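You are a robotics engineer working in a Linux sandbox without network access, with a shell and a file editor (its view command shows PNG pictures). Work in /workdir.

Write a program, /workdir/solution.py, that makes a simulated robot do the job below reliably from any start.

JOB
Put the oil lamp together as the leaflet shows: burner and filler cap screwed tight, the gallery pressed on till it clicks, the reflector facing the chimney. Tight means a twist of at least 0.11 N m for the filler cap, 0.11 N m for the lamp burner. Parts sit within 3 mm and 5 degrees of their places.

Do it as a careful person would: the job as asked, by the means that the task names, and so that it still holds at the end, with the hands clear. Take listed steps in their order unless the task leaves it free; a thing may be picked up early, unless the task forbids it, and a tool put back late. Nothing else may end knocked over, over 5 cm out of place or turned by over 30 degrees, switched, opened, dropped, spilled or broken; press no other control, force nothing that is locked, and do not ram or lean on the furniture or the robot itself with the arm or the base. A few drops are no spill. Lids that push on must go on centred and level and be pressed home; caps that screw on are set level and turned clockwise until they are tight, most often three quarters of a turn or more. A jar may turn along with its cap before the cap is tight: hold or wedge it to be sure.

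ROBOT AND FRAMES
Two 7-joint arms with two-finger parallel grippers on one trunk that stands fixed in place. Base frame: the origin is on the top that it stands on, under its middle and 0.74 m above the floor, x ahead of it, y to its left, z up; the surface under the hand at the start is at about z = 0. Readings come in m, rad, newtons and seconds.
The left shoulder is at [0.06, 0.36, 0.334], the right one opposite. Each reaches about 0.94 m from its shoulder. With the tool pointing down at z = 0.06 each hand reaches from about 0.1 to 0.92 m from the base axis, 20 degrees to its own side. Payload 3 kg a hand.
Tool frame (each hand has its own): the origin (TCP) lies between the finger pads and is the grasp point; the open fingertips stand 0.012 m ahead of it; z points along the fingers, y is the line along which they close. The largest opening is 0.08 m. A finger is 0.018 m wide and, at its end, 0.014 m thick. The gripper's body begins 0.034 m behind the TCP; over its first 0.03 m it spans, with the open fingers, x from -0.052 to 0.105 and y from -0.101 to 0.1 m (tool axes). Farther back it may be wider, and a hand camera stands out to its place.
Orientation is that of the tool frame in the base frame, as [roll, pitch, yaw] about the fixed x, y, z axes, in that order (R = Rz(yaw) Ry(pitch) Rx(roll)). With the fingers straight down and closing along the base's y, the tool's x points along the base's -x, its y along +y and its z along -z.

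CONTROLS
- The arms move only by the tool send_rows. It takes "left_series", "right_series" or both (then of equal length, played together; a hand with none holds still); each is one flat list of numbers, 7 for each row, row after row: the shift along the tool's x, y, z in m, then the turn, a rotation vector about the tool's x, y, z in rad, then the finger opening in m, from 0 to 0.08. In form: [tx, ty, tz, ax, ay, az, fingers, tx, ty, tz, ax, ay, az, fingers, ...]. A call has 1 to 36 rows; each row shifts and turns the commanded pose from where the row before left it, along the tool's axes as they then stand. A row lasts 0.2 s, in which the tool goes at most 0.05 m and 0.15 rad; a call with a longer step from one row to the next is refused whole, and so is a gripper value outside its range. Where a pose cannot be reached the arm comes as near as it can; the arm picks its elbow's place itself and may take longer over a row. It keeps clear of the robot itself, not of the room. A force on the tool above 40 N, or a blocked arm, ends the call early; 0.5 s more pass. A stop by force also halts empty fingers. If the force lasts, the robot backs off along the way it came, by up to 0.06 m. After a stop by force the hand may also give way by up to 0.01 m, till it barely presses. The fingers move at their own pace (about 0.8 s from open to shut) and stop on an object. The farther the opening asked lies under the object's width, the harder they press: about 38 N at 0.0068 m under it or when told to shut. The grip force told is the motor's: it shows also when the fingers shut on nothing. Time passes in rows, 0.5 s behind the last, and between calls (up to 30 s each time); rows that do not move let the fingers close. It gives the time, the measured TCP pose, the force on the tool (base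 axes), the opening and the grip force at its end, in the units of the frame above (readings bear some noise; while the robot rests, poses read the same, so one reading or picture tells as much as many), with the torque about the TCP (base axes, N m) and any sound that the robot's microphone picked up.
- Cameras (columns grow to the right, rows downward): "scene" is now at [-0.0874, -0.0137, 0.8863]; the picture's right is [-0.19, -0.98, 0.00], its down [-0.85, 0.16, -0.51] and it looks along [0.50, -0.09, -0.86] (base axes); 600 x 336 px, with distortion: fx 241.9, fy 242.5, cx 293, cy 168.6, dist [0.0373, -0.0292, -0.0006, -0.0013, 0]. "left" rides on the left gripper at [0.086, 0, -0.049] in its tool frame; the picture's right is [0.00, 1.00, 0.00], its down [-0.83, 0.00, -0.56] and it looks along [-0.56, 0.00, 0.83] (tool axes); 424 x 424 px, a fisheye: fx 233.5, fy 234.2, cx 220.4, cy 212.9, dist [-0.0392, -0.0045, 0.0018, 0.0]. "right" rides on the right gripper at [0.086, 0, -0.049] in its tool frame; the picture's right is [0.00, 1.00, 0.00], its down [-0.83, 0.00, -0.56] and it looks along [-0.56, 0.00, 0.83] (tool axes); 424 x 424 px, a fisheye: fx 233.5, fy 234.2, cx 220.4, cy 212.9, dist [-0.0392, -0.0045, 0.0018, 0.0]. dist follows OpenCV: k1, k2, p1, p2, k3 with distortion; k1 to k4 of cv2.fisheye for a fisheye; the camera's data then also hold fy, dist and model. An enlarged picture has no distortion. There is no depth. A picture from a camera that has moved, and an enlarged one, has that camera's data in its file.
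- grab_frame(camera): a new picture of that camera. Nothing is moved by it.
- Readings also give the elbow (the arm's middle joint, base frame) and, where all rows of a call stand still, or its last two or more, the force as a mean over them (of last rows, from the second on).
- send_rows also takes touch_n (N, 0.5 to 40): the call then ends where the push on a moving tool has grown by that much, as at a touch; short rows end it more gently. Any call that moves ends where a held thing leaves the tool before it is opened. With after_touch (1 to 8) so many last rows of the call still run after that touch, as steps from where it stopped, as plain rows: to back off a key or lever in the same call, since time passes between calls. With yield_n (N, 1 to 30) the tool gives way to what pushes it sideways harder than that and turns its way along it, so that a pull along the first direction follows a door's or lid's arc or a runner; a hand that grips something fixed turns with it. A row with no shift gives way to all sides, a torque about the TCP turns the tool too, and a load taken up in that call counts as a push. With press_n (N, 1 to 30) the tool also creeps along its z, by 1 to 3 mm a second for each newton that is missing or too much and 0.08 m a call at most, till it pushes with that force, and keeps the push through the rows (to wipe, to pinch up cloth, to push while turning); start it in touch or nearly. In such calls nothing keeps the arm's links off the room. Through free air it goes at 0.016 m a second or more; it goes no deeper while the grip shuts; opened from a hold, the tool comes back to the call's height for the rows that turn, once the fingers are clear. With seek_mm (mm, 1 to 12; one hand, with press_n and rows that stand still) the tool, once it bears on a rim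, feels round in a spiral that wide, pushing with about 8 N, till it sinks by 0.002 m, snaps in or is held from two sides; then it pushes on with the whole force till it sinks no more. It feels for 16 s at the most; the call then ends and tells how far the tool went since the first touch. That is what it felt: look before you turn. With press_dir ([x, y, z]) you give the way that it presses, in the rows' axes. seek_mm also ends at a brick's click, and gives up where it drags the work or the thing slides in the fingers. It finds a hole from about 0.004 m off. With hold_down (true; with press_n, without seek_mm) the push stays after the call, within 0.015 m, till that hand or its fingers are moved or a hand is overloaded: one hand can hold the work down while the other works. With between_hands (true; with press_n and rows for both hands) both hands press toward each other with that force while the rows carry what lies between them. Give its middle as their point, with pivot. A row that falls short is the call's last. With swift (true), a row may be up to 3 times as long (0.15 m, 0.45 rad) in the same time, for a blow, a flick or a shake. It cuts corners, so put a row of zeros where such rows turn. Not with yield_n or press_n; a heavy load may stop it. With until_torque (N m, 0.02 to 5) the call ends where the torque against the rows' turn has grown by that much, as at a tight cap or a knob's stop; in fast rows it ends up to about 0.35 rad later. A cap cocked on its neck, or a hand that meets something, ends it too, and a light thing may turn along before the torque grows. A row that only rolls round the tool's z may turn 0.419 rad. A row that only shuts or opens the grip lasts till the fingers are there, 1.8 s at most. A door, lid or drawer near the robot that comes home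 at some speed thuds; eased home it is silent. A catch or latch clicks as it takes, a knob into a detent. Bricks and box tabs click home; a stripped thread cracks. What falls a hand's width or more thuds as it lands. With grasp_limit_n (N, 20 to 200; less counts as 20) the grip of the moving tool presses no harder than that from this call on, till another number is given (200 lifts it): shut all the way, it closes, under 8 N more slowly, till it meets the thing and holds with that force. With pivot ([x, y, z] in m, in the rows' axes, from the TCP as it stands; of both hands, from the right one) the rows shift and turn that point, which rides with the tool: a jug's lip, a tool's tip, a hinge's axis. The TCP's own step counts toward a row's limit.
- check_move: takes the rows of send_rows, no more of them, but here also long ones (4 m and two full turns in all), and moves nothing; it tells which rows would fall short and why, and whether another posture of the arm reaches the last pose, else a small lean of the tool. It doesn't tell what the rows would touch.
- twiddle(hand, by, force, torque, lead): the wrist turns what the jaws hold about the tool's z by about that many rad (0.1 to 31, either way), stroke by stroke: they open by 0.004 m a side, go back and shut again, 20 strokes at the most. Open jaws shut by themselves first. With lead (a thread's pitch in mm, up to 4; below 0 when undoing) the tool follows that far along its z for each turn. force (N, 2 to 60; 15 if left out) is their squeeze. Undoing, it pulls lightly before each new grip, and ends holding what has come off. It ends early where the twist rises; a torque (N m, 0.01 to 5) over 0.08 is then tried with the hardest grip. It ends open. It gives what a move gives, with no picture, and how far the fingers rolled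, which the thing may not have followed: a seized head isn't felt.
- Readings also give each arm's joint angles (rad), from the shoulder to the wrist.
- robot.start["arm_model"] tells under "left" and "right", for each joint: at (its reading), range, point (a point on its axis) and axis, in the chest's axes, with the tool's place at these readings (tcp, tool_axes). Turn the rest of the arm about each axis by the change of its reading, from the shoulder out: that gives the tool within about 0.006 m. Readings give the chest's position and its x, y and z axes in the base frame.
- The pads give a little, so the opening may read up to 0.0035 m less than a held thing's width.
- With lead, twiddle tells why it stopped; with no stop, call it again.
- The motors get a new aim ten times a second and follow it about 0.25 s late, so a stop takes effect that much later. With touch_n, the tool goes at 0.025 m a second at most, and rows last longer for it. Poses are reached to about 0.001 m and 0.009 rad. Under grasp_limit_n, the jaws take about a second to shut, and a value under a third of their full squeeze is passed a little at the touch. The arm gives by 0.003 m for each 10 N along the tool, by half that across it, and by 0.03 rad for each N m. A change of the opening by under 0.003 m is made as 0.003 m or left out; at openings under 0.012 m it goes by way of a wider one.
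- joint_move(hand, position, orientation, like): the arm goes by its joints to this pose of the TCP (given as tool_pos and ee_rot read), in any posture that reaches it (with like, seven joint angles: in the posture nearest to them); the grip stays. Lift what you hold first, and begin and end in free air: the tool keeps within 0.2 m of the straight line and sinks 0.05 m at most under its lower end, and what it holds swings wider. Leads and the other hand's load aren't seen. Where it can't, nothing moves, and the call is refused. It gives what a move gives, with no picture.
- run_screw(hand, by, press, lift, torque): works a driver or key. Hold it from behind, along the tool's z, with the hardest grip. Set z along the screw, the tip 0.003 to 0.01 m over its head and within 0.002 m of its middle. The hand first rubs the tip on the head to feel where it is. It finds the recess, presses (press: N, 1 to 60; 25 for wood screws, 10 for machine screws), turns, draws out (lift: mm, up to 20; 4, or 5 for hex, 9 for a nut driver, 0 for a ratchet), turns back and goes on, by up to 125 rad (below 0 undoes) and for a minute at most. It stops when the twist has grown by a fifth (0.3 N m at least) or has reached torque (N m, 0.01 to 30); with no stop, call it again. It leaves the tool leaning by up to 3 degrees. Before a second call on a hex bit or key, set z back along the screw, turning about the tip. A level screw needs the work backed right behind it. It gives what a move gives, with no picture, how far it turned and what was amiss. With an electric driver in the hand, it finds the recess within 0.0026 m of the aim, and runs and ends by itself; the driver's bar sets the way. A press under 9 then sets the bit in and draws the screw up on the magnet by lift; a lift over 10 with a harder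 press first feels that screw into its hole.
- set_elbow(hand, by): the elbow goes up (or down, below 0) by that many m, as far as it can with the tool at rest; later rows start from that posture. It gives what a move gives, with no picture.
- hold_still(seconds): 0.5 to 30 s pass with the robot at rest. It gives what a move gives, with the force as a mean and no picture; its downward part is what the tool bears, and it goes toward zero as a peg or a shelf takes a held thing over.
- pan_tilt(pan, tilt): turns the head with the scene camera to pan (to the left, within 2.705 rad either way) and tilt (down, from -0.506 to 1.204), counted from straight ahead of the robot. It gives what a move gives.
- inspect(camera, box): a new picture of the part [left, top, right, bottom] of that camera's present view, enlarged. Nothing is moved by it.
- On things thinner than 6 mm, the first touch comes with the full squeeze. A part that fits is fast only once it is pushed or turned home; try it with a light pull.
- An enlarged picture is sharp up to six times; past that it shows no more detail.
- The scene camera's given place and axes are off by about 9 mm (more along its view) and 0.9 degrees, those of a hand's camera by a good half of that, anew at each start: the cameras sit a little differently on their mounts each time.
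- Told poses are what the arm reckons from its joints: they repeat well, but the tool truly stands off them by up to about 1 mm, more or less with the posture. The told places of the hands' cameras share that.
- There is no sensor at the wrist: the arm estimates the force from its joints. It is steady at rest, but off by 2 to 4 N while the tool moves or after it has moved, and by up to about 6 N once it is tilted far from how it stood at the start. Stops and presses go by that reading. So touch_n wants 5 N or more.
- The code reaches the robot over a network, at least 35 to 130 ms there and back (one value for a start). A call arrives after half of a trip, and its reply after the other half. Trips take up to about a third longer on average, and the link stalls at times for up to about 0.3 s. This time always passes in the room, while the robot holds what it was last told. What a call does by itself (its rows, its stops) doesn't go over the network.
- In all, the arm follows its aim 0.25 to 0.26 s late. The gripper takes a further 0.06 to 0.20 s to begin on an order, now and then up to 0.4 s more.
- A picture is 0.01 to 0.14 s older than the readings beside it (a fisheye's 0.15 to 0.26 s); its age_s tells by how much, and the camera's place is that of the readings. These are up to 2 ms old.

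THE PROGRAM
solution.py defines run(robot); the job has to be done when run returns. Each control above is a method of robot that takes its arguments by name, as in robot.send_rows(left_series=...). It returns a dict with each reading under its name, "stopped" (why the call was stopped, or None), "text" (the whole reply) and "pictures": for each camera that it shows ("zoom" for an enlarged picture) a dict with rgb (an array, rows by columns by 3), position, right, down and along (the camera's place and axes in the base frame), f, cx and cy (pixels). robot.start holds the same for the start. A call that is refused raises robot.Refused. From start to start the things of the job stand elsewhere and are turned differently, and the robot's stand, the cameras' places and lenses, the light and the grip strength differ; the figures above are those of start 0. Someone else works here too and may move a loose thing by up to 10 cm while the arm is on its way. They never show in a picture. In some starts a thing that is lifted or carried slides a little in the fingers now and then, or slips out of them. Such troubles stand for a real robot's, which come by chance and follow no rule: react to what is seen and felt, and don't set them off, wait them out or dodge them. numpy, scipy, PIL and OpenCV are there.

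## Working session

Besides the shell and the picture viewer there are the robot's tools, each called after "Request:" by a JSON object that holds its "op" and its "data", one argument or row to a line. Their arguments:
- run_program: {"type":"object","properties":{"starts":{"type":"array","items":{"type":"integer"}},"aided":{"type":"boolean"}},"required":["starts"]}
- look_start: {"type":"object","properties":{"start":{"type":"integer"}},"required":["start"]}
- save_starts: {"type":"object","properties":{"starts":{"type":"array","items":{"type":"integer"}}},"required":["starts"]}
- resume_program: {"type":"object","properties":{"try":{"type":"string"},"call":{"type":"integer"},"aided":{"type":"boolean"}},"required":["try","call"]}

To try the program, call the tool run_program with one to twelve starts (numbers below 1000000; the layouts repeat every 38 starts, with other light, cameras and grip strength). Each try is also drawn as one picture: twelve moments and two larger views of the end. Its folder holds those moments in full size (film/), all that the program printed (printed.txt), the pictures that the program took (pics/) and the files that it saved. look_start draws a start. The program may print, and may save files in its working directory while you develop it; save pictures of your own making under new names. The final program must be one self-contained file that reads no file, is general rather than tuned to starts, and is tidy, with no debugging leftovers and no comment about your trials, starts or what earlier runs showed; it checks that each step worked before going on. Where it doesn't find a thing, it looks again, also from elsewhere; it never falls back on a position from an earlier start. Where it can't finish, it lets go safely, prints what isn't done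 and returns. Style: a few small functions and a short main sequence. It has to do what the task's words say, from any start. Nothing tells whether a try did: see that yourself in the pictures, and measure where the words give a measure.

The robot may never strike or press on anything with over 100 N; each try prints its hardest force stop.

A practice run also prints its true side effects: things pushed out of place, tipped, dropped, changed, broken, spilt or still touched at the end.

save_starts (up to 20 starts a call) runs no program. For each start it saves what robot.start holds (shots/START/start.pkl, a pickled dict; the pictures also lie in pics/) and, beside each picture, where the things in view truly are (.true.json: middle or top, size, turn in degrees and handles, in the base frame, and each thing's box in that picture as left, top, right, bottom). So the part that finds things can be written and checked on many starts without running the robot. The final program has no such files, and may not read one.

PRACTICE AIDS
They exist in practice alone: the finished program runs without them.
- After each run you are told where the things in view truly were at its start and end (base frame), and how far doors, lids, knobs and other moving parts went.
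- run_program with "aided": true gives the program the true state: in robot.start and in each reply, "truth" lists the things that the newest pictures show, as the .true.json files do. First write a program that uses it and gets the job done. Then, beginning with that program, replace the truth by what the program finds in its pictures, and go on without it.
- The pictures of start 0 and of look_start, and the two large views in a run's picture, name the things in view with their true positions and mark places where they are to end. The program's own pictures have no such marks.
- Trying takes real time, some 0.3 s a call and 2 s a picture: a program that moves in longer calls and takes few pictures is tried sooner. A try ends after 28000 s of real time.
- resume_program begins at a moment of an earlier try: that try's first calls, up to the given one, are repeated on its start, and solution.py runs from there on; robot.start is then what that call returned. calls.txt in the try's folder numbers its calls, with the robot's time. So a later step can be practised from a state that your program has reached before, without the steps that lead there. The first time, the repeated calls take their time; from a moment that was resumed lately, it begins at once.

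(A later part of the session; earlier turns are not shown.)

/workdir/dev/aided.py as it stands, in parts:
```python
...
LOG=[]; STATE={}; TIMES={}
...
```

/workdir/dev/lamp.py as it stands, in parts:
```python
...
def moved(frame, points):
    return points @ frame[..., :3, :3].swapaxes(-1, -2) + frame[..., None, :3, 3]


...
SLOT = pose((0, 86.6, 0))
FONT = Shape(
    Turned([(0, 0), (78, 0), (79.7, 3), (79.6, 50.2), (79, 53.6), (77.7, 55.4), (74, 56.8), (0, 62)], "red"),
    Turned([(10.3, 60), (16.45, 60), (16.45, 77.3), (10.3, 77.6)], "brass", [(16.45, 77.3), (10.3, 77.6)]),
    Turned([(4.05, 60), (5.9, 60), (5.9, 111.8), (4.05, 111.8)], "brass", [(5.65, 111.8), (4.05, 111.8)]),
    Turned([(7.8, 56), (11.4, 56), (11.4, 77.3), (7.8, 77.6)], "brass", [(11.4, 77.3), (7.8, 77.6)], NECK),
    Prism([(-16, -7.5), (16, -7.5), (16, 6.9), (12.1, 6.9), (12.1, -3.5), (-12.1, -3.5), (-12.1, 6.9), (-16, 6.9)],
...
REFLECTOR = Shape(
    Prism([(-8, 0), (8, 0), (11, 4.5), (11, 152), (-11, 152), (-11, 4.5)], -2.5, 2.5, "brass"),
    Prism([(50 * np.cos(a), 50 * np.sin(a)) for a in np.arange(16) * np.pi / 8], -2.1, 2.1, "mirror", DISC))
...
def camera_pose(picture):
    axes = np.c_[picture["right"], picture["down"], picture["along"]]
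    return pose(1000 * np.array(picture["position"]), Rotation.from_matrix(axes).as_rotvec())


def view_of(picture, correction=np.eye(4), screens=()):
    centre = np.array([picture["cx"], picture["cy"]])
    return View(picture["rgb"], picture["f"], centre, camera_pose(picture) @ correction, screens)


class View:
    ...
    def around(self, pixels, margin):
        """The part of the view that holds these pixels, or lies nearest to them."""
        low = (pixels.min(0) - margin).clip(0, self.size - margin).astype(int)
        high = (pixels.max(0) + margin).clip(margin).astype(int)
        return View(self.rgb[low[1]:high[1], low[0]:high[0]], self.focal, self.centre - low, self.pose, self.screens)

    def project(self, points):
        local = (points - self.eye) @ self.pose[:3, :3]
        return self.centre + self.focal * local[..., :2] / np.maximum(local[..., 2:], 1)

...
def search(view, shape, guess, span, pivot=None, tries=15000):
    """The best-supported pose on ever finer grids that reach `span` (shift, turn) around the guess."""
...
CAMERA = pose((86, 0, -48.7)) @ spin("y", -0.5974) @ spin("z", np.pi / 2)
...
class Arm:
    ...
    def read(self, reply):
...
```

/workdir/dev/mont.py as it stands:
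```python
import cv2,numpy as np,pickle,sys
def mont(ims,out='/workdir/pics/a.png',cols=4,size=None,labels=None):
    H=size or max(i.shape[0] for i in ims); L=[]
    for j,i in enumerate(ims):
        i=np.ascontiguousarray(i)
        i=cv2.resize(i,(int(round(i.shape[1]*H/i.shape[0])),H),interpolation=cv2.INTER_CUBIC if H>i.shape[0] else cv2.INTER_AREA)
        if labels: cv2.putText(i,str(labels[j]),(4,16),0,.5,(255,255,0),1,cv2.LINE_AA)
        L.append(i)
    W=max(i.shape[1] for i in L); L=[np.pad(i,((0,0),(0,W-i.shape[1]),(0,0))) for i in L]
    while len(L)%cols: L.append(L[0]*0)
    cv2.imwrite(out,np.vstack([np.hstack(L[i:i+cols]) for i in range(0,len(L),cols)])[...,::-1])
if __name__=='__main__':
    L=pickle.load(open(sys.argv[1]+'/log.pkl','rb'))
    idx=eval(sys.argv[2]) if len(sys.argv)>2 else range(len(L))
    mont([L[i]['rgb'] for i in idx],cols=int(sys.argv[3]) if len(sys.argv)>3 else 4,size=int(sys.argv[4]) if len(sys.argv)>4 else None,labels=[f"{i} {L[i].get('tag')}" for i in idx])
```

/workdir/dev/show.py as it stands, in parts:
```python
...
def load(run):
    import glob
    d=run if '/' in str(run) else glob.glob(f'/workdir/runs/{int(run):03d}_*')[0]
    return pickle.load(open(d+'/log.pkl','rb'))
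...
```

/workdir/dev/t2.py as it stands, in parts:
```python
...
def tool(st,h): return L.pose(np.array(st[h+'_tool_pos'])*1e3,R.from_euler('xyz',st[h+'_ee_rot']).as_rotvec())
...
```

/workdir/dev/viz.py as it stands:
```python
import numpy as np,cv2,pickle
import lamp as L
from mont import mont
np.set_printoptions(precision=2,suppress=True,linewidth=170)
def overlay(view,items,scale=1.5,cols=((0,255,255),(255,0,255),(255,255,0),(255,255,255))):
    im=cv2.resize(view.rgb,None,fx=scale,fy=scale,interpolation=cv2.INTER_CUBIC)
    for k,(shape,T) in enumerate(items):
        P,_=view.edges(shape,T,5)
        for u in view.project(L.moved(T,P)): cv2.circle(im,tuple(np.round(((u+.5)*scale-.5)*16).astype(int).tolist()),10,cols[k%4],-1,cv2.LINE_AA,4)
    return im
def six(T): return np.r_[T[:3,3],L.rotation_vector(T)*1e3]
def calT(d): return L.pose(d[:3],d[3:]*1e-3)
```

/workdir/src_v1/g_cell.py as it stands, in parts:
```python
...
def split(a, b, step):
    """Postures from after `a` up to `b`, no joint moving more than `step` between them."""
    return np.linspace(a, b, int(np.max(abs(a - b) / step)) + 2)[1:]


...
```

```bash
cd /workdir; F='^  \(wide\|near\|in \|over\|down\|turn\|twid\|@\|  route\|impossible\)'; grep -v "$F" runs/033_start224/out.txt | cut -c1-180 | awk '/^wick left|^wick right/{p=1} p' | head -28; echo ...; grep -v "$F" runs/033_start224/out.txt | cut -c1-200 | awk '/^reflector/{p=1} p' | head -40
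```

```text
wick right cost 0.44 tilt 0.0 0.0 22 19 [ 0.  0. 82.] [ 1.05  0.7   0.14  1.49 -0.12  0.96 -2.14] 395.6
  loose [  346.98   301.09     3.97     4.35    -4.74 -1998.28] [-4.92  3.98] 0.81 T[346.0, 301.0, 45.0, 4.0]
  grip 19.2
wick: DROP
  locate ['round wick'] [346.98 301.09   0.  ] 416.2
  ! MOVED 268 round wick [0.346, 0.301, 0.045] [0.342, 0.311, 0.045] -115.0 -122.0
  locate ['round wick'] None 430.8
  found round wick [326.82 294.61   9.55] 0.0 1.14
  examine [0.24, 0.45, 0.3] [-0.91  0.42  0.  ] [348.74 315.66   9.63] T[342.0, 311.0, 45.0, 2.0]
  locate ['lamp parts rack', 'round wick'] [130.   0.   0.] 463.1
  locate ['lamp parts rack', 'round wick'] [330.   0.   0.] 499.7
  found lamp parts rack [318.51 237.5   -0.01] 1.0 1.46
  locate ['round wick'] [530.   0.   0.] 503.3
  locate ['round wick'] [130. 240.   0.] 507.7
  locate ['round wick'] [330. 240.   0.] 513.5
  found round wick [348.97 300.06   3.99] 1.0 0.5
wick right cost 0.31 tilt 0.0 0.0 22 19 [ 0.  0. 82.] [ 1.04  0.72  0.15  1.46 -0.12  0.97 -2.27] 523.4
  loose [  341.05   322.01     3.99    -2.79     3.38 -2006.36] [-16.56 -16.44] 0.33 T[342.0, 311.0, 45.0, 2.0]
wick: it is not as it was seen
  locate ['lamp parts rack', 'round wick'] [348.97 300.06   0.  ] 532.6
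  found lamp parts rack [317.16 238.67  -0.08] 1.0 1.73
  locate ['round wick'] None 548.9
  found round wick [326.83 294.62   9.55] 0.0 1.13
  examine [0.23, 0.45, 0.25] [-0.91  0.42  0.  ] [348.72 316.14   9.6 ] T[342.0, 311.0, 45.0, 2.0]
  locate ['lamp parts rack', 'round wick'] [130.   0.   0.] 584.3
  locate ['lamp parts rack', 'round wick'] [330.   0.   0.] 620.5
  found lamp parts rack [318.09 237.71  -0.01] 1.0 1.45
  locate ['round wick'] [530.   0.   0.] 623.4
...
reflector right cost 0.7 tilt 1.05 1.05 22 4 [ 0.  0. 60.] [ 0.35  0.22  0.31  2.2  -0.46  1.74 -3.39] 1638.6
  block 0.85 T[387.0, -256.0, 18.0, 0.0]
  loose [  388.03  -257.77     3.91    11.52   -24.33 -2026.56] [3.   1.82] 0.73 T[385.0, -255.0, 97.0, 4.0]
  grip 4.0
reflector: DROP
  locate ['lamp reflector'] [ 388.03 -257.77    0.  ] 1657.4
  found lamp reflector [ 387.78 -257.69    3.97] 1.0 0.73
reflector right cost 0.69 tilt 1.05 1.05 22 4 [ 0.  0. 60.] [ 0.17  0.22  0.49  2.21 -0.49  1.74 -3.38] 1661.6
  block 0.86 T[387.0, -256.0, 18.0, 0.0]
  loose [  387.37  -257.35     3.95    15.01   -22.11 -2031.2 ] [-0.14 -0.52] 0.64 T[384.0, -255.0, 97.0, 4.0]
  grip 4.0
  held 0 ([-0.0, -0.1, 0.0, -0.0], 0.82) ([-0.1, -0.1, 0.2, -0.0], 0.82) ([0.0, -0.1, 1.4, 14.8], 0.81)
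  held 0 ([0.8, -0.0, -0.0, 3.1], 0.81) ([0.9, -0.0, -1.0, 0.9], 0.8) ([-0.1, -0.1, 1.3, 9.7], 0.8)
  seek 960 [ 0.49 -0.17 28.97] [ 0.3  2.2 11.6] 
  seek 962 [-12.75 -24.39 -38.75] [0.8 1.1 7.7] 
  held 2 ([-0.2, 0.2, 0.0, -0.2], 0.67) ([-0.6, 0.2, 0.9, -0.1], 0.67) ([-1.0, 0.0, -0.3, -327.3], 0.85)
  fitted [ -0.01   0.01   6.04  27.58 -31.12   1.42] 0.16 T[498.0, -110.0, 5.0, 0.0]
  fitted [ 0.01 -0.02 -4.77 58.68 -0.93  1.56] 0.31 T[498.0, -110.0, 5.0, 0.0]
  fitted [  0.11   0.    -2.37  86.9  114.31 -10.  ] 0.26 T[498.0, -110.0, 5.0, 0.0]
reflector: it is not on the lamp
  locate ['lamp reflector'] [ 388.03 -257.77    0.  ] 1756.9
  found lamp reflector [ 503.79 -206.      6.7 ] 0.0 1.57
  examine [0.82, 0.79, 0.82] [-0.05  1.    0.  ] [ 498.72 -111.48    4.48] T[498.0, -110.0, 5.0, 0.0]
  leans [-0.05  1.   -0.  ] [ 498.85 -111.44    3.5 ] [0.82, 0.82, 0.83]
reflector: there is no clear way to grip it
  locate ['slotted block', 'lamp reflector'] [ 503.55 -203.81    0.  ] 1787.4
  found slotted block [ 388.14 -256.71   -0.05] 1.0 1.8
  found lamp reflector [ 503.81 -202.13    6.69] 0.0 1.3
  examine [0.82, 0.81, 0.81] [-0.05  1.    0.  ] [ 499.03 -111.8     4.54] T[498.0, -110.0, 5.0, 0.0]
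  leans [-0.05  1.   -0.  ] [ 499.05 -111.59    3.66] [0.82, 0.81, 0.82]
reflector: there is no clear way to grip it
  locate ['slotted block', 'lamp reflector'] [ 503.73 -203.97    0.  ] 1843.4
  found slotted block [ 388.04 -256.76   -0.03] 1.0 1.8
  found lamp reflector [ 503.88 -203.94    6.67] 0.0 1.31
  examine [0.81, 0.81, 0.83] [-0.05  1.    0.  ] [ 498.93 -112.06    4.52] T[498.0, -110.0, 5.0, 0.0]
  leans [-0.05  1.   -0.  ] [ 498.96 -111.52    3.6 ] [0.82, 0.81, 0.82]
reflector: there is no clear way to grip it
  locate ['slotted block', 'lamp reflector'] [ 503.66 -203.89    0.  ] 1898.8
  found slotted block [ 388.01 -256.68   -0.03] 1.0 1.8
  found lamp reflector [ 503.73 -201.99    6.69] 0.0 1.32
```

```bash
cd /workdir; F='^  \(wide\|near\|turn\|twid\|@\|  route\|impossible\)';  grep -v "$F" runs/033_start226/out.txt | cut -c1-200 | awk '/^reflector/{p=1} p' | head -75; for s in 221 222 223 225; do echo $s; grep -c hand\  runs/033_start$s/out.txt; grep DROP runs/033_start$s/out.txt | tr '\n' ' '; done
```

```text
reflector left cost 0.66 tilt 0.75 0.75 22 4 [ 0.  0. 60.] [ 1.41  0.24 -0.2   2.41  0.17 -0.26 -0.08] 1248.8
  block 0.78 T[318.0, -228.0, 18.0, 0.0]
  loose [  319.67  -225.12     3.99    16.41    -9.01 -1126.16] [0.6  0.02] 0.72 T[315.0, -229.0, 97.0, 4.0]
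  grip 4.1
reflector: DROP
  locate ['lamp reflector'] [ 319.67 -225.12    0.  ] 1270.7
  found lamp reflector [ 323.15 -226.42   43.29] -0.2 1.44
  examine [0.88, 0.78, 0.83] [-0.92 -0.33 -0.2 ] [ 236.62 -257.44   22.81] T[234.0, -259.0, 24.0, -1.0]
  leans [-0.92 -0.33 -0.23] [ 235.63 -257.78   21.26] [0.91, 0.82, 0.86]
reflector right cost 5.31 tilt 0.4 2.2 12 22 [ 0.  0. 60.] [ 0.57 -0.18 -0.11  2.97  0.04  0.75  0.09] 1306.6
  loose [  319.13  -227.5     44.5   1558.74 -1072.33  -872.34] [-0.38  0.16] 0.89 T[234.0, -259.0, 24.0, -1.0]
  grip 21.6
  hand 0.11 0.74 [ 0.84 -0.23 -0.    2.2  -0.    1.17 -2.3 ] [-0.26  0.63  0.4   2.02  1.26  1.96 -0.44]
  held 0 ([0.1, 0.0, -0.0, 0.9], 0.88) ([1.2, 0.0, 1.9, 0.8], 0.89) ([-0.6, 0.0, 0.9, 18.9], 0.88)
  offered [-0.45 -1.45  0.34 -2.26  2.63 -1.22] 0.72
  grip 4.1
  put [ 319.49 -225.19    4.  ] [-0. -0.  1.] 2.54
  over [-0.98 -0.04 39.35]
  in 708 [-0.98 -0.04 -1.  ] [ 0.5 -0.5  0.8] False
reflector: it does not go in as it was held
  locate ['lamp reflector'] [ 319.49 -225.19    0.  ] 1396.6
  found lamp reflector [ 319.13 -225.43    3.98] 1.0 0.57
reflector right cost 0.64 tilt 0.9 0.9 22 4 [ 0.  0. 60.] [-0.1  -0.31  0.03  2.78  0.79  1.33 -2.55] 1411.0
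  block 0.85 T[318.0, -227.0, 18.0, 0.0]
  loose [ 318.58 -225.89    3.95    8.7     8.86 2014.66] [-0.19  0.69] 0.66 T[321.0, -226.0, 97.0, 4.0]
  grip 4.1
  held 0 ([-0.0, 0.0, 0.0, -0.1], 0.76) ([-0.0, 0.0, 4.1, -0.1], 0.79) ([0.0, 0.1, 3.7, -17.0], 0.82)
  held 0 ([-0.1, 0.0, 0.1, -0.6], 0.77) ([-1.5, 0.0, 8.4, -1.5], 0.78) ([-0.3, 0.1, -2.7, -106.9], 0.78)
  over [-0.12 -0.32 37.7 ]
  in 745 [-0.01  0.01 34.62] [-0.3 -0.6  3.7] True
  seek 746 [ 0.35  2.96 32.08] [-1.3 -3.8 13. ] 
  in 747 [ 0.6   3.16 32.08] [-0.2 -2.   1.3] True
  seek 748 [  1.75  16.72 -24.68] [ 0.3 -0.2  1.7]  it sank and bears a
  held 0 ([-0.1, 0.0, 0.0, -0.1], 0.73) ([-0.1, 0.0, -0.8, 0.0], 0.72) ([-0.5, 0.2, 6.1, -245.9], 0.8)
  down [  2.4   16.86 -25.37]
  ! 753 1485.0 thud None [ 1.03 -0.03  0.27  2.77  2.32  0.69 -2.86] [129.7  59.6 149. ] [-0.2  0.   0.9]
  fitted [ -0.01  -0.02  -1.8   69.03 -31.47   7.42] 0.17 T[79.0, 59.0, 5.0, 0.0]
  fitted [ 0.01 -0.05 -3.95 71.99 36.67  0.95] 0.32 T[79.0, 59.0, 5.0, 0.0]
  fitted [ -0.01  -0.02  -6.87  42.32 -71.79   2.72] 0.23 T[79.0, 59.0, 5.0, 0.0]
reflector: it is not on the lamp
  locate ['lamp reflector'] [ 319.49 -225.19    0.  ] 1523.0
  locate ['lamp reflector'] None 1538.1
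  locate ['lamp reflector'] [130.   0.   0.] 1548.0
  locate ['lamp reflector'] [330.   0.   0.] 1562.5
  locate ['lamp reflector'] [530.   0.   0.] 1566.1
  locate ['lamp reflector'] [130. 240.   0.] 1569.5
  found lamp reflector [ 38.   142.94   2.51] 0.0 1.23
  examine [0.87, 0.85, 0.88] [ 0.47 -0.88  0.  ] [80.4  61.88  4.5 ] T[79.0, 59.0, 5.0, 0.0]
  leans [ 0.46 -0.89 -0.01] [80.08 60.37  1.49] [0.86, 0.89, 0.88]
reflector: there is no clear way to grip it
  locate ['slotted block', 'lamp reflector'] [ 37.61 142.56   0.  ] 1592.8
  found lamp reflector [ 37.24 142.74   2.47] 0.0 1.29
  examine [0.86, 0.83, 0.88] [ 0.47 -0.88  0.  ] [80.   62.09  4.54] T[79.0, 59.0, 5.0, 0.0]
  leans [ 0.47 -0.88 -0.  ] [80.27 60.72  2.08] [0.87, 0.87, 0.87]
reflector: there is no clear way to grip it
  locate ['slotted block', 'lamp reflector'] [ 36.91 142.43   0.  ] 1648.3
  found lamp reflector [ 37.23 142.95   2.46] 0.0 1.29
  examine [0.86, 0.84, 0.88] [ 0.47 -0.88  0.  ] [79.85 61.92  4.52] T[79.0, 59.0, 5.0, 0.0]
  leans [ 0.47 -0.88 -0.  ] [80.08 60.82  1.92] [0.88, 0.88, 0.86]
reflector: there is no clear way to grip it
FAILED: reflector
221
0
filler sieve: DROP filler cap: DROP flame spreader: DROP gallery: DROP 222
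0
filler cap: DROP flame spreader: DROP chimney: DROP 223
0
filler sieve: DROP filler cap: DROP wick: DROP burner: DROP chimney: DROP 225
0
burner: DROP flame spreader: DROP gallery: DROP reflector: DROP 
```

```bash
cd /workdir; grep -n -B8 -A3 'seek 960' runs/033_start224/out.txt | cut -c1-200; grep -n -B8 'seek 746' runs/033_start226/out.txt | cut -c1-200; cd dev; python3 show.py /workdir/runs/033_start226 | tr ' ' '\n' | grep -E '@7[2-5][0-9]$' | tr '\n' ' '; echo; python3 show.py /workdir/runs/033_start224 | tr ' ' '\n' | grep -E '@9[4-6][0-9]$' | tr '\n' ' '; cat sh.py
```

```text
330-  grip 4.0
331-  held 0 ([-0.0, -0.1, 0.0, -0.0], 0.82) ([-0.1, -0.1, 0.2, -0.0], 0.82) ([0.0, -0.1, 1.4, 14.8], 0.81)
332-  wide ([1.0, 0.6, 7.5], 0.58) ([0.8, 0.4, 15.0], 0.57) 550
333-  near [-0.41  0.59  0.4  -5.31] [-0.24  0.02  0.24  0.58] 0.68 678
334-  held 0 ([0.8, -0.0, -0.0, 3.1], 0.81) ([0.9, -0.0, -1.0, 0.9], 0.8) ([-0.1, -0.1, 1.3, 9.7], 0.8)
335-  @ 955
336-  over [ 0.56 -1.   37.94]
337-  in 959 [ 0.61 -0.62 33.79] [-2.   1.2  3.1] True
338:  seek 960 [ 0.49 -0.17 28.97] [ 0.3  2.2 11.6] 
339-  in 961 [ 0.64 -1.07 29.07] [-0.3 -1.3  1.7] True
340-  seek 962 [-12.75 -24.39 -38.75] [0.8 1.1 7.7] 
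341-  wide ([0.2, -0.5, -2.7], 0.64) ([0.9, -0.5, -10.5], 0.65) 415
276-  grip 4.1
277-  held 0 ([-0.0, 0.0, 0.0, -0.1], 0.76) ([-0.0, 0.0, 4.1, -0.1], 0.79) ([0.0, 0.1, 3.7, -17.0], 0.82)
278-  wide ([0.5, 0.0, 3.7], 0.63) ([0.5, 0.0, 8.4], 0.63) 550
279-  near [ 0.61  0.05 -0.08 -5.54] [ 0.09  0.11 -0.07  1.59] 0.6 635
280-  held 0 ([-0.1, 0.0, 0.1, -0.6], 0.77) ([-1.5, 0.0, 8.4, -1.5], 0.78) ([-0.3, 0.1, -2.7, -106.9], 0.78)
281-  @ 741
282-  over [-0.12 -0.32 37.7 ]
283-  in 745 [-0.01  0.01 34.62] [-0.3 -0.6  3.7] True
284:  seek 746 [ 0.35  2.96 32.08] [-1.3 -3.8 13. ] 
170:loose/reflector@725 171:held/reflector@736 172:wide/lamp@739 173:close/lamp@740 174:held/reflector@741 175:wide/lamp@750 176:close/lamp@751 177:held/reflector@752 178:wide/lamp@756 179:close/lamp@757 180:fitted/reflector@757 
273:loose/reflector@940 274:held/reflector@950 275:wide/lamp@953 276:close/lamp@954 277:held/reflector@955 278:wide/lamp@964 279:close/lamp@965 280:held/reflector@966 """python3 sh.py cols scale run:idx,idx run:idx ... (suffix r = raw)"""
from show import *
import glob
cols,sc=int(sys.argv[1]),float(sys.argv[2]); ims=[];labs=[]
for a in sys.argv[3:]:
    r,idx=a.split(':'); d=sorted(glob.glob(f'/workdir/runs/*{r}'))[-1]; LOG,T=load(d)
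    for i in idx.split(','):
        e=LOG[int(i.rstrip('r'))]; raw=i.endswith('r') or e['place'] is None
        sh=None if raw else shape_of(e)
        ims.append(overlay(view_at(e),[] if raw else [(sh,e['place'])],sc)); labs.append(f"{r} {i} {e['tag']}")
mont(ims,cols=cols,labels=labs)
```

```bash
cd /workdir/dev; python3 sh.py 3 1.3 033_start226:173,174,177 033_start224:276,277,280
```

```text
(no output)
```

View /workdir/pics/a.png

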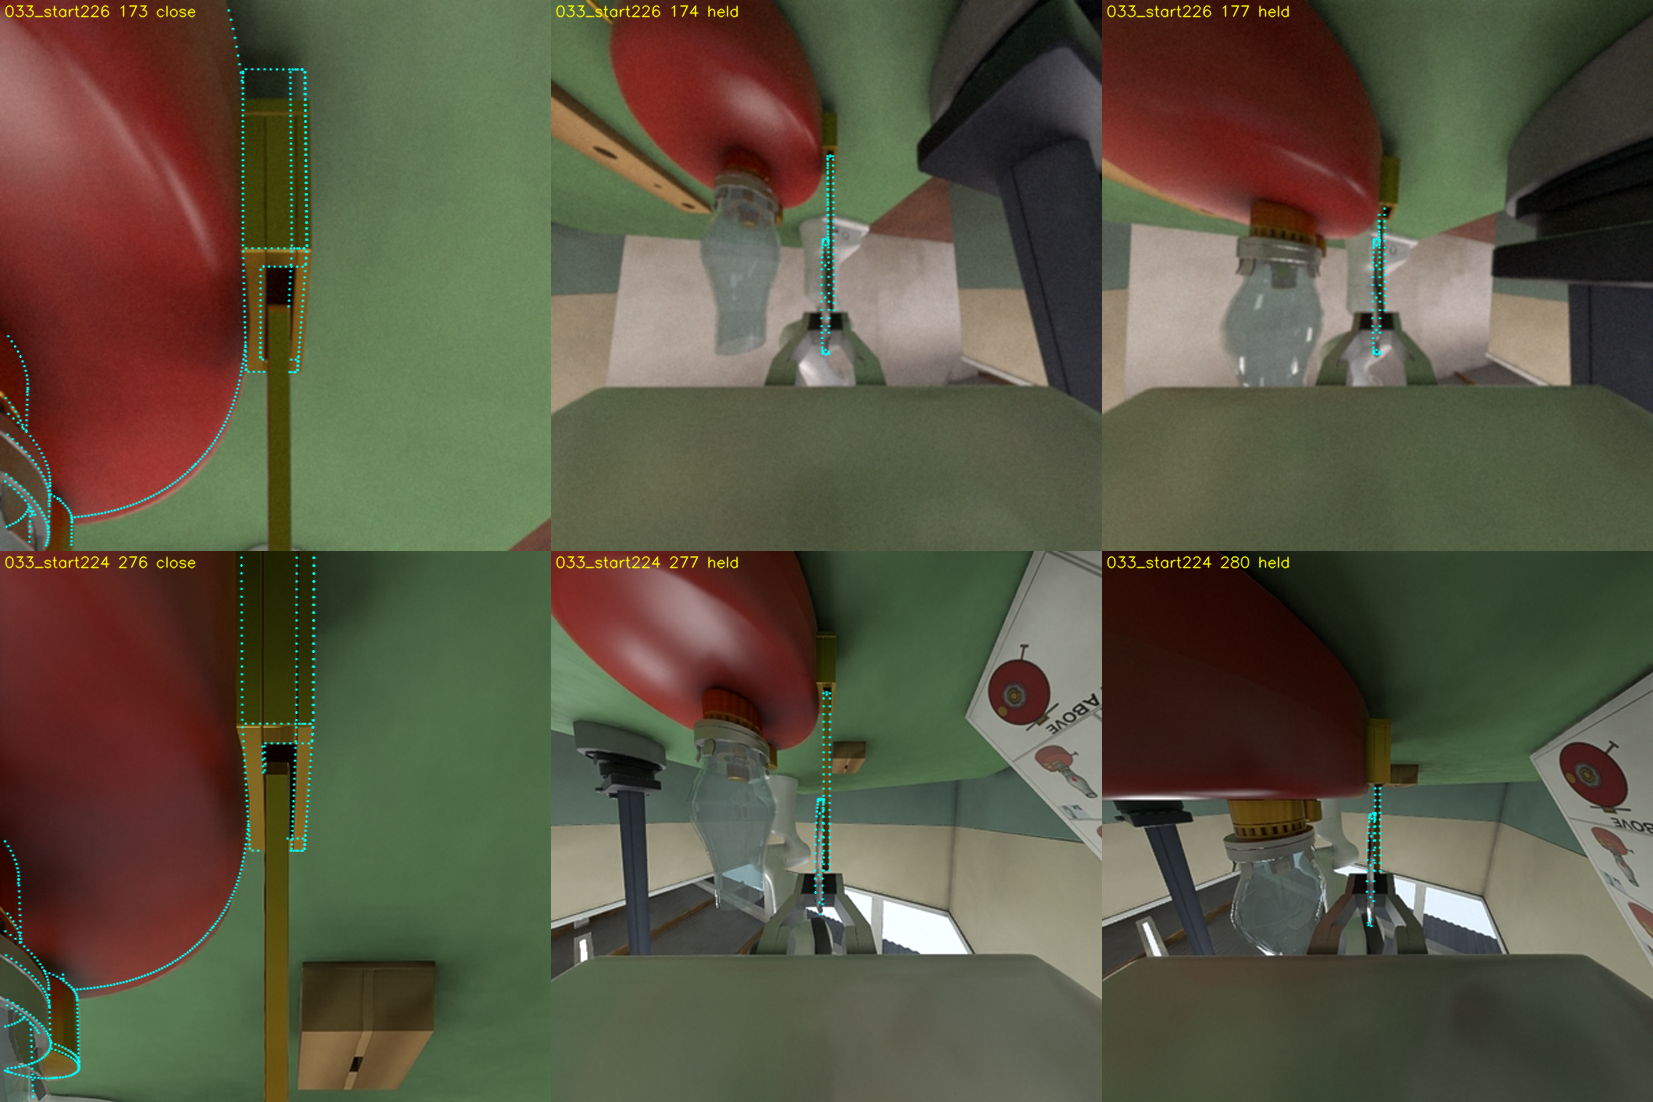

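```bash
cd /workdir; ls runs/033_start226/pics | grep -v json | tail -45 | tr '\n' ' '; grep -E '^ *(73[6-9]|74[0-9])' runs/033_start226/calls.txt | cut -c1-160; for r in runs/027_*; do awk '/^reflector /{p=1} p' $r/out.txt | grep -E '^reflector|  in |seek' | cut -c1-70 | tr '\n' '|'; echo; done
```

```text
774_zoom.png 781_zoom.png 792_zoom.png 796_zoom.png 797_zoom.png 798_zoom.png 801_zoom.png 807_zoom.png 808_zoom.png 809_zoom.png 813_zoom.png 814_zoom.png 819_zoom.png 820_zoom.png 826_zoom.png 827_zoom.png 830_zoom.png 835_scene.png 836_zoom.png 837_zoom.png 838_zoom.png 839_zoom.png 840_zoom.png 841_zoom.png 842_zoom.png 843_zoom.png 844_zoom.png 845_zoom.png 846_zoom.png 847_zoom.png 852_zoom.png 855_zoom.png 858_zoom.png 861_zoom.png 864_zoom.png 867_zoom.png 871_zoom.png 875_zoom.png 879_zoom.png 882_zoom.png 886_zoom.png 890_zoom.png 893_zoom.png 896_zoom.png 900_zoom.png 736 1431.0 s inspect
737 1432.5 s send_rows
738 1433.6 s hold_still
739 1433.7 s inspect
740 1436.1 s inspect
741 1438.7 s inspect
742 1440.4 s send_rows
743 1441.5 s hold_still
744 1441.6 s inspect
745 1442.9 s send_rows
746 1460.1 s send_rows
747 1461.2 s send_rows
748 1476.5 s send_rows
749 1477.6 s hold_still
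reflector right cost 0.44 tilt 0.9 [ 0.  0. 60.] [-0.68 -0.12  0.47  2|  in 493 [-1.21 -1.28 33.9 ] [ 0.7  0.8 -3.3] True|  seek 494 [-0.13 -2.38 -0.4 ] [ 0.1  0.7 -2.7]  it sank and bears a|
reflector right cost 0.69 tilt 0.9 [ 0.  0. 60.] [ 0.18 -0.15 -0.29  2|  in 518 [-0.61 -0.05  2.  ] [2.6 0.3 3.2] False|
reflector right cost 0.34 tilt 0.9 [ 0.  0. 60.] [ 1.1  -0.14 -0.41  2|  in 492 [0.37 0.86 2.  ] [-1.8  1.7  0.2] False|
reflector left cost 1.51 tilt 0.75 [ 0.  0. 60.] [ 1.41  0.63 -0.27  1|  in 466 [ 0.17 -0.03 30.75] [ 0.9  1.5 -0.5] True|  seek 467 [ 0.52 -1.49 -3.23] [ 1.6  0.6 -0.4] it sank and bears ag|


reflector right cost 1.03 tilt 0.75 [ 0.  0. 60.] [ 0.72 -0.21  0.01  |  in 631 [-0.64  1.25 31.44] [1.3 0.7 0.3] True|  seek 632 [ 2.38 -0.91 -3.15] [-1.3  0.   0. ]  it sank and bears a|
reflector right cost 1.04 tilt 0.75 [ 0.  0. 60.] [ 0.78 -0.41 -0.01  |reflector: it has slipped from the fingers|reflector right cost 1.02 tilt 0.75 [ 0.  0. 60.] [ 0.81 -0.39 -0.05  |  in 535 [-0.07 -0.69  2.  ] [ 0.1 -2.2  1.4] False|
reflector right cost 1.04 tilt 0.9 [ 0.  0. 60.] [ 0.89 -0.36 -1.06  2|  in 464 [-0.09  0.29  2.  ] [-0.2  1.  -1.2] False|
reflector right cost 0.44 tilt 0.9 [ 0.  0. 60.] [-0.51 -0.13  0.29  2|  in 491 [0.51 0.96 2.  ] [1.1 1.5 0.3] False|
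reflector left cost 0.31 tilt 0.9 [ 0.  0. 60.] [ 1.02  1.01  0.1   0.|  in 490 [0.04 0.38 2.  ] [ 1.5 -0.5 -2.5] False|
reflector left cost 1.98 tilt 0.9 [ 0.  0. 60.] [ 1.26  0.28 -0.34  2.|  in 489 [ 0.75  0.21 31.92] [ 4.3  1.8 -0.2] True|  seek 490 [-1.32 -0.53 -2.47] [4.2 1.7 0.5] it sank and bears ag|
```

```bash
cd /workdir; cat runs/033_start226/pics/798_zoom.json; echo; cat > dev/pic.py <<'E'
"""pictures of a run by call number"""
import glob,re,cv2,json,numpy as np
def pics(run):
    d=sorted(glob.glob(f'/workdir/runs/*{run}'))[-1]
    calls=[int(l.split()[0]) for l in open(d+'/calls.txt') if l.split()[-1]=='inspect']
    files=sorted(glob.glob(d+'/pics/*_zoom.png'),key=lambda f:int(re.findall(r'(\d+)_zoom',f)[0]))
    return dict(zip(calls[::-1],files[::-1]))
E
cd dev; python3 - <<'E'
from pic import *
from mont import mont
ims=[];labs=[]
for r,n in (('033_start226',744),('033_start224',958)):
    P=pics(r); print(len(P),P[n]); ims.append(cv2.imread(P[n])[...,::-1]); labs.append(r)
for d in sorted(glob.glob('/workdir/runs/027_*')):
    t=open(d+'/out.txt').read()
    if '\nreflector ' not in t: continue
    m=re.search(r'  in (\d+) (\[.*?\]).*(True|False)',t[t.index('\nreflector '):]); P=pics(d.split('/')[-1]); n=int(m[1])-1
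    ims.append(cv2.imread(P[n])[...,::-1]); labs.append(d[-8:]+' '+m[3]+m[2])
mont(ims,cols=4,labels=labs)
E
```

```text
{"position": [0.1572, -0.0361, 0.1835], "right": [-0.9618, -0.2737, 0.0002], "down": [-0.0199, 0.0708, 0.9973], "along": [-0.273, 0.9592, -0.0736], "f": 98.9, "cx": 211.8, "cy": 211.8, "age_s": 0.197}
202 /workdir/runs/033_start226/pics/801_zoom.pngTraceback (most recent call last):
  File "<stdin>", line 5, in <module>
KeyError: 958
```

View /workdir/pics/a.png

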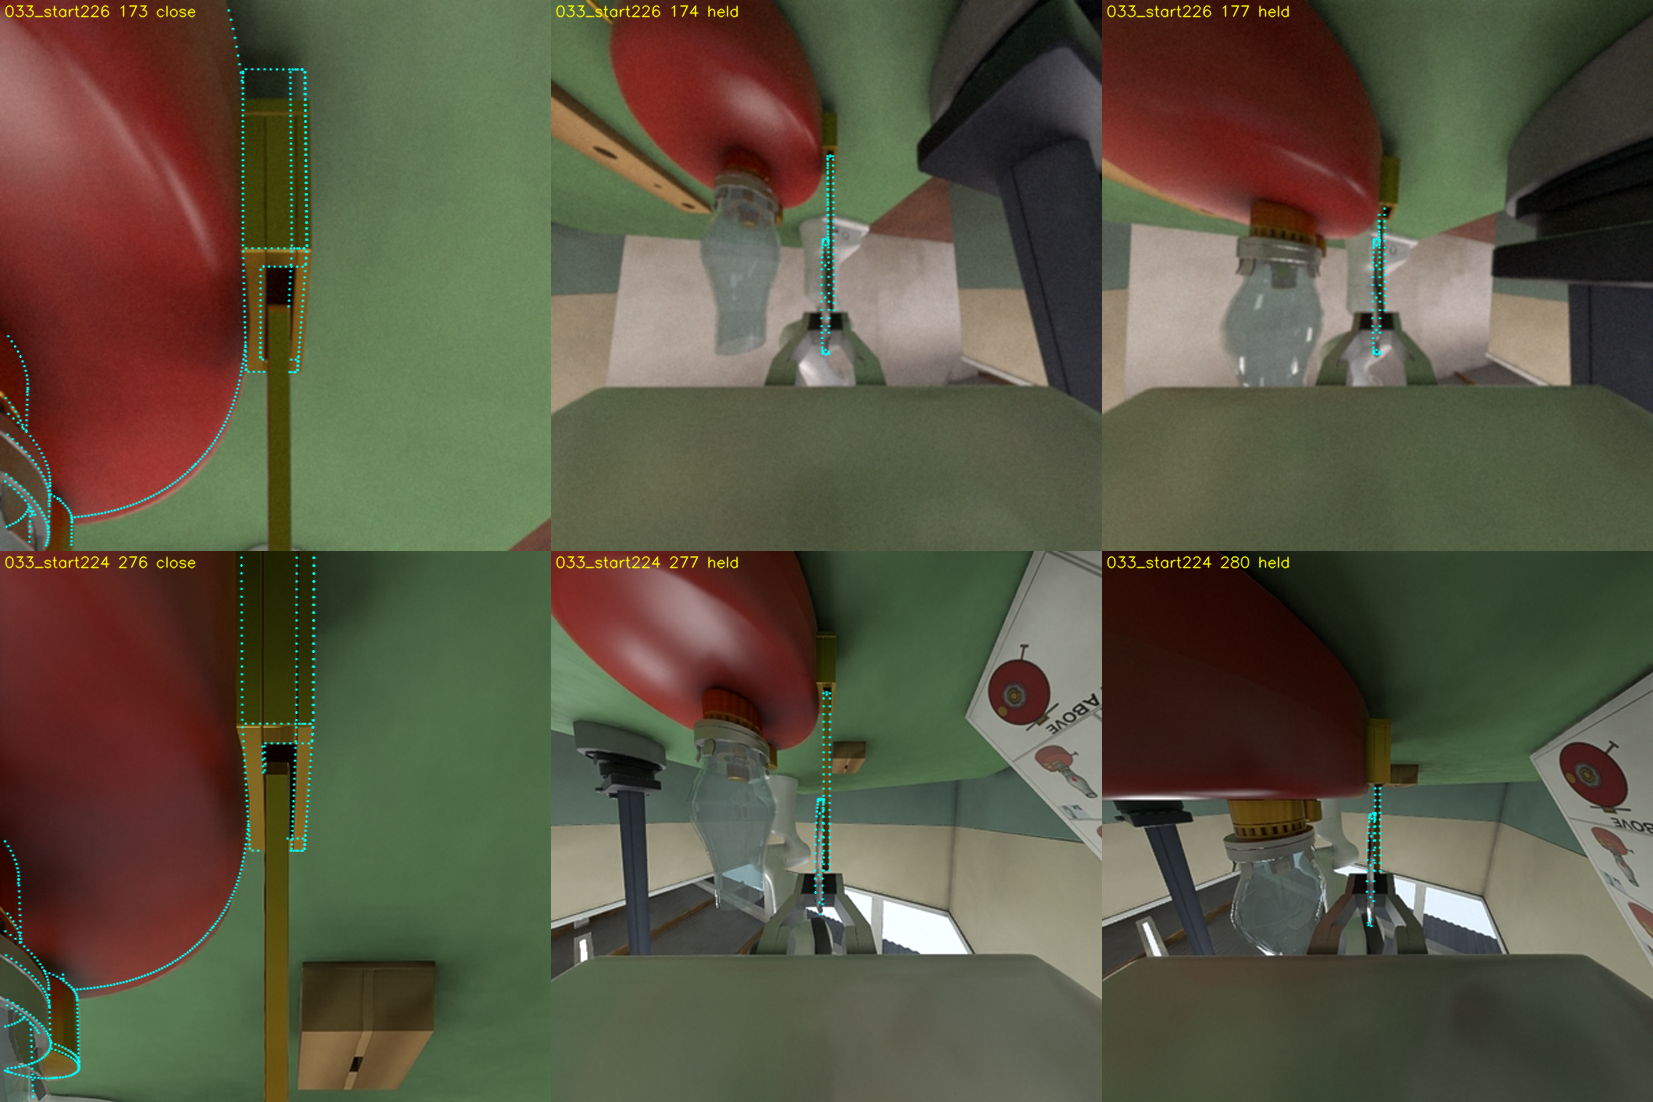

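```bash
cd /workdir/dev; cat > pic.py <<'E'
"""the zoom picture that follows a logged view"""
import glob,re,cv2,json,numpy as np
def after(d,e,k=1):
    files=sorted(glob.glob(d+'/pics/*_zoom.png'),key=lambda f:int(re.findall(r'(\d+)_zoom',f)[0]))
    for i in range(len(files)-1,-1,-1):
        j=json.load(open(files[i][:-3]+'json'))
        if abs(j['f']-e['focal'])<.2 and np.array_equal(cv2.imread(files[i])[...,::-1],e['rgb']):
            P=json.load(open(files[i+k][:-3]+'json')); P['rgb']=cv2.imread(files[i+k])[...,::-1].copy(); return P
E
cat > w1.py <<'E'
from pic import *
from show import *
ims=[];labs=[]
for d in ['/workdir/runs/033_start226','/workdir/runs/033_start224']+sorted(glob.glob('/workdir/runs/027_*')):
    t=open(d+'/out.txt').read()
    if '\nreflector ' not in t: continue
    m=list(re.finditer(r'  over .*\n  in (\d+) (\[.*?\]).*(True|False)',t))[-1]; LOG,_=load(d)
    i=[i for i,e in enumerate(LOG) if e['n']<int(m[1]) and e['tag']=='held'][-1]; e=LOG[i]; P=after(d,e)
    a=min(e['arms'],key=lambda a:abs(a[0]@CAMERA-e['told']).max()); v=view_of(P,a[3]); tool=camera_pose(P)@inv(CAMERA); held=tool@inv(a[0])@e['place']
    v=v.around(v.project(moved(e['font']@SLOT,np.array([0,0,50.]))),70); v.screens=[(REFLECTOR,held)]
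    ims.append(overlay(v,[(FONT,e['font']),(REFLECTOR,held)],2.9)); labs.append(d[-8:]+' '+m[3]+m[2])
mont(ims,cols=4,labels=labs)
E
python3 w1.py
```

```text
(no output)
```

View /workdir/pics/a.png

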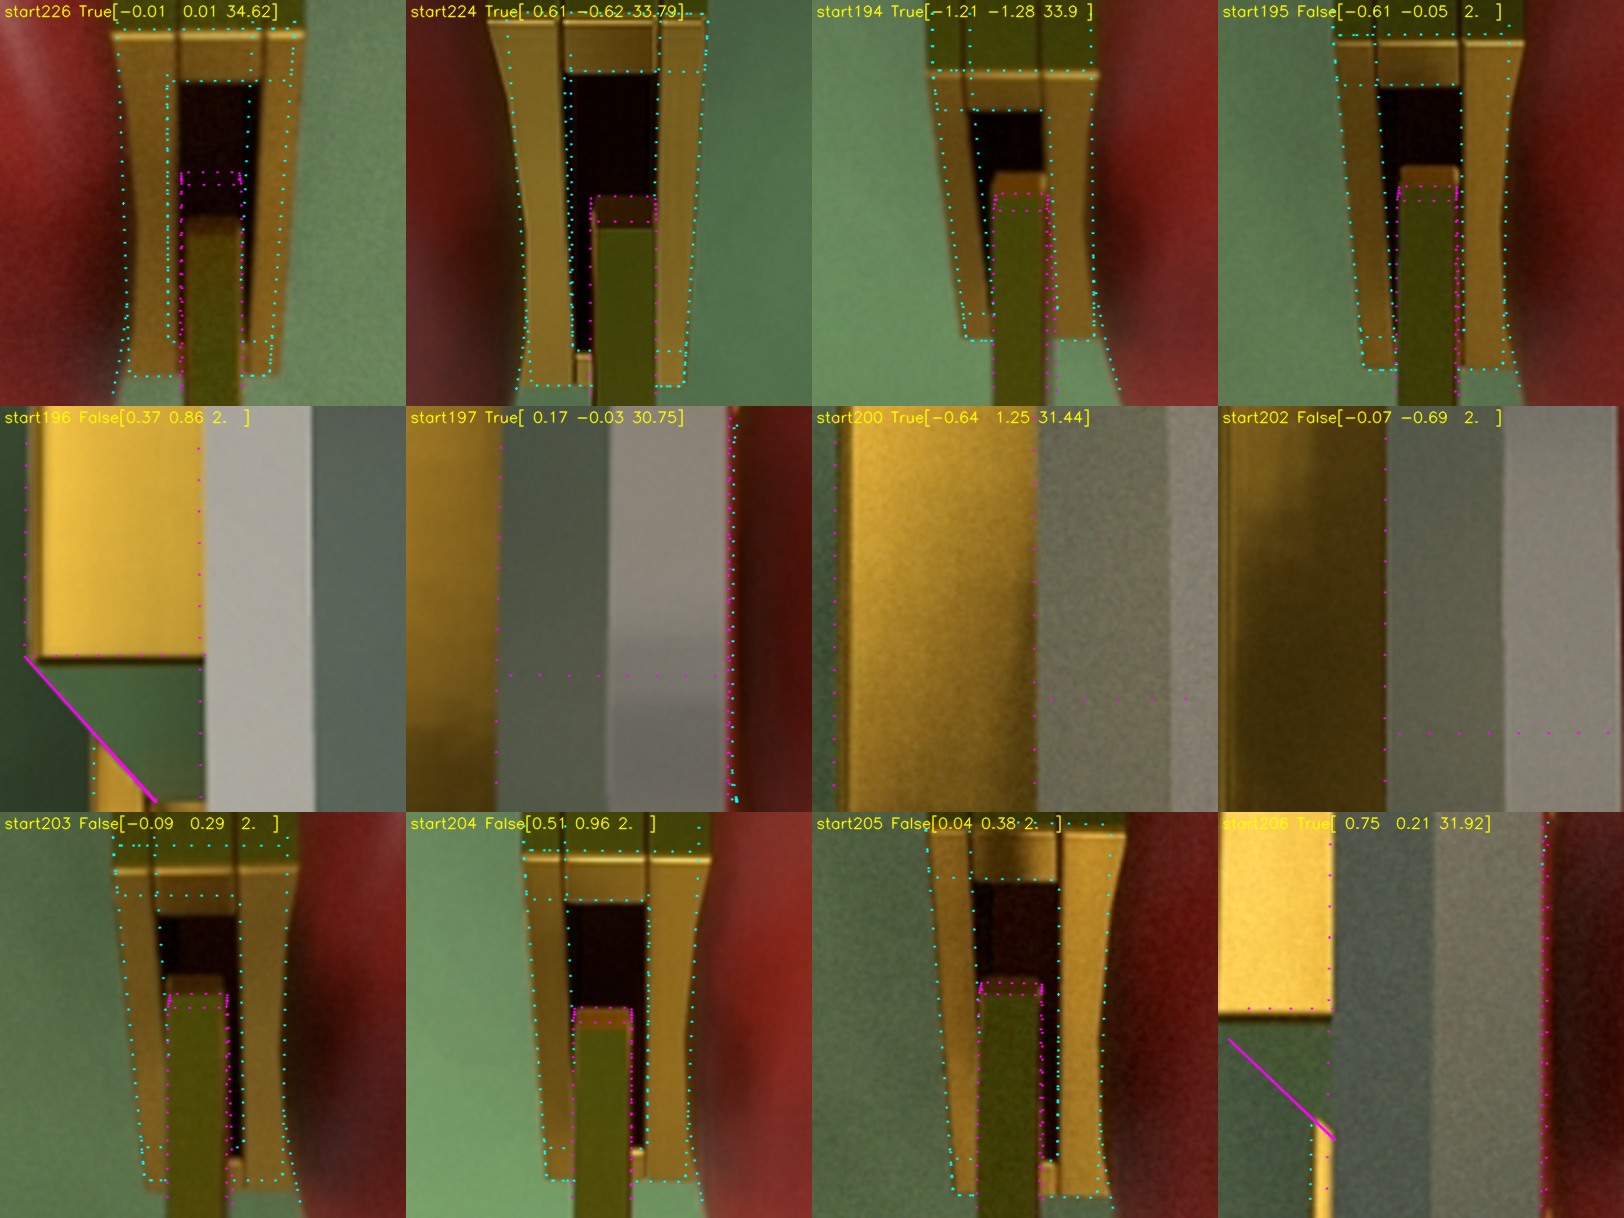

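```bash
cd /workdir; for r in runs/02[4-9]_* runs/03[0-3]_*; do [ -f $r/out.txt ] && awk '/^reflector (left|right)/{p=1} p' $r/out.txt | grep -E '  in |seek|  over' | sed -E 's/\[([^]]*)\].*/\1/' | tr -s ' ' | tr '\n' '|' | sed "s|^|${r:5} |" && echo; done | grep -v '^$' | cut -c1-220
```

```text
024_start152  over -0.35 -0.68 37.71| in 465 -0.35 -0.68 2. |
024_start163  over 0.76 -0.37 38.42| in 557 1.06 0.43 33.89| seek 558 0.93 -0.24 -0.06|
024_start171  over 1.26 -0.26 37.64| in 534 1.26 -0.26 2. |
024_start174  over 0.49 -0.83 37.69| in 468 0.49 -0.83 2. |
024_start178  over -0.08 -0.91 38.29| in 526 0.83 -1.52 33.21| seek 527 -0.21 1.05 -1.04|
024_start189  over 1.03 0.83 37.65| in 475 1.03 0.83 2. |
026_start192  over -1.72 0.37 37.59| in 459 -1.72 0.37 2. |
027_start194  over -0.79 -0.25 38.34| in 493 -1.21 -1.28 33.9 | seek 494 -0.13 -2.38 -0.4 |
027_start195  over -0.61 -0.05 38.24| in 518 -0.61 -0.05 2. |
027_start196  over 0.37 0.86 37.4 | in 492 0.37 0.86 2. |
027_start197  over -0.44 0.27 37.36| in 466 0.17 -0.03 30.75| seek 467 0.52 -1.49 -3.23|
027_start200  over -0.4 0.61 38.24| in 631 -0.64 1.25 31.44| seek 632 2.38 -0.91 -3.15|
027_start202  over -0.07 -0.69 37.94| in 535 -0.07 -0.69 2. |
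027_start203  over -0.09 0.29 38.54| in 464 -0.09 0.29 2. |
027_start204  over 0.51 0.96 38.19| in 491 0.51 0.96 2. |
027_start205  over 0.04 0.38 37.85| in 490 0.04 0.38 2. |
027_start206  over 0.8 -0.16 38.38| in 489 0.75 0.21 31.92| seek 490 -1.32 -0.53 -2.47|
032_start207  over -0.4 0.74 37.84| in 791 -0.4 0.74 2. |
032_start208  over 0.43 -0.18 37.87| in 448 0.43 -0.18 2. |
032_start210  over -0.79 -1.1 38.41| in 605 -0.79 -1.1 2. |
032_start211  over -0.14 0.57 38.07| in 472 -0.14 0.57 2. |
032_start218  over -0.26 -0.17 38.16| in 929 -0.26 -0.17 2. |
032_start219  over 0.45 -0.45 37.56| in 627 0.45 -0.45 2. |
033_start221  over -0.11 -0.01 38.27| in 733 -0.11 -0.01 2. |
033_start222  over -0.07 0.05 37.74| in 561 -0.07 0.05 2. |
033_start223  over 0.82 -0.33 37.75| in 641 0.82 -0.33 2. |
033_start224  over 0.56 -1. 37.94| in 959 0.61 -0.62 33.79| seek 960 0.49 -0.17 28.97| in 961 0.64 -1.07 29.07| seek 962 -12.75 -24.39 -38.75|
033_start225  over 0.7 0.37 38.12| in 656 0.7 0.37 2. |
033_start226  over -0.98 -0.04 39.35| in 708 -0.98 -0.04 -1. | over -0.12 -0.32 37.7 | in 745 -0.01 0.01 34.62| seek 746 0.35 2.96 32.08| in 747 0.6 3.16 32.08| seek 748 1.75 16.72 -24.68|
```

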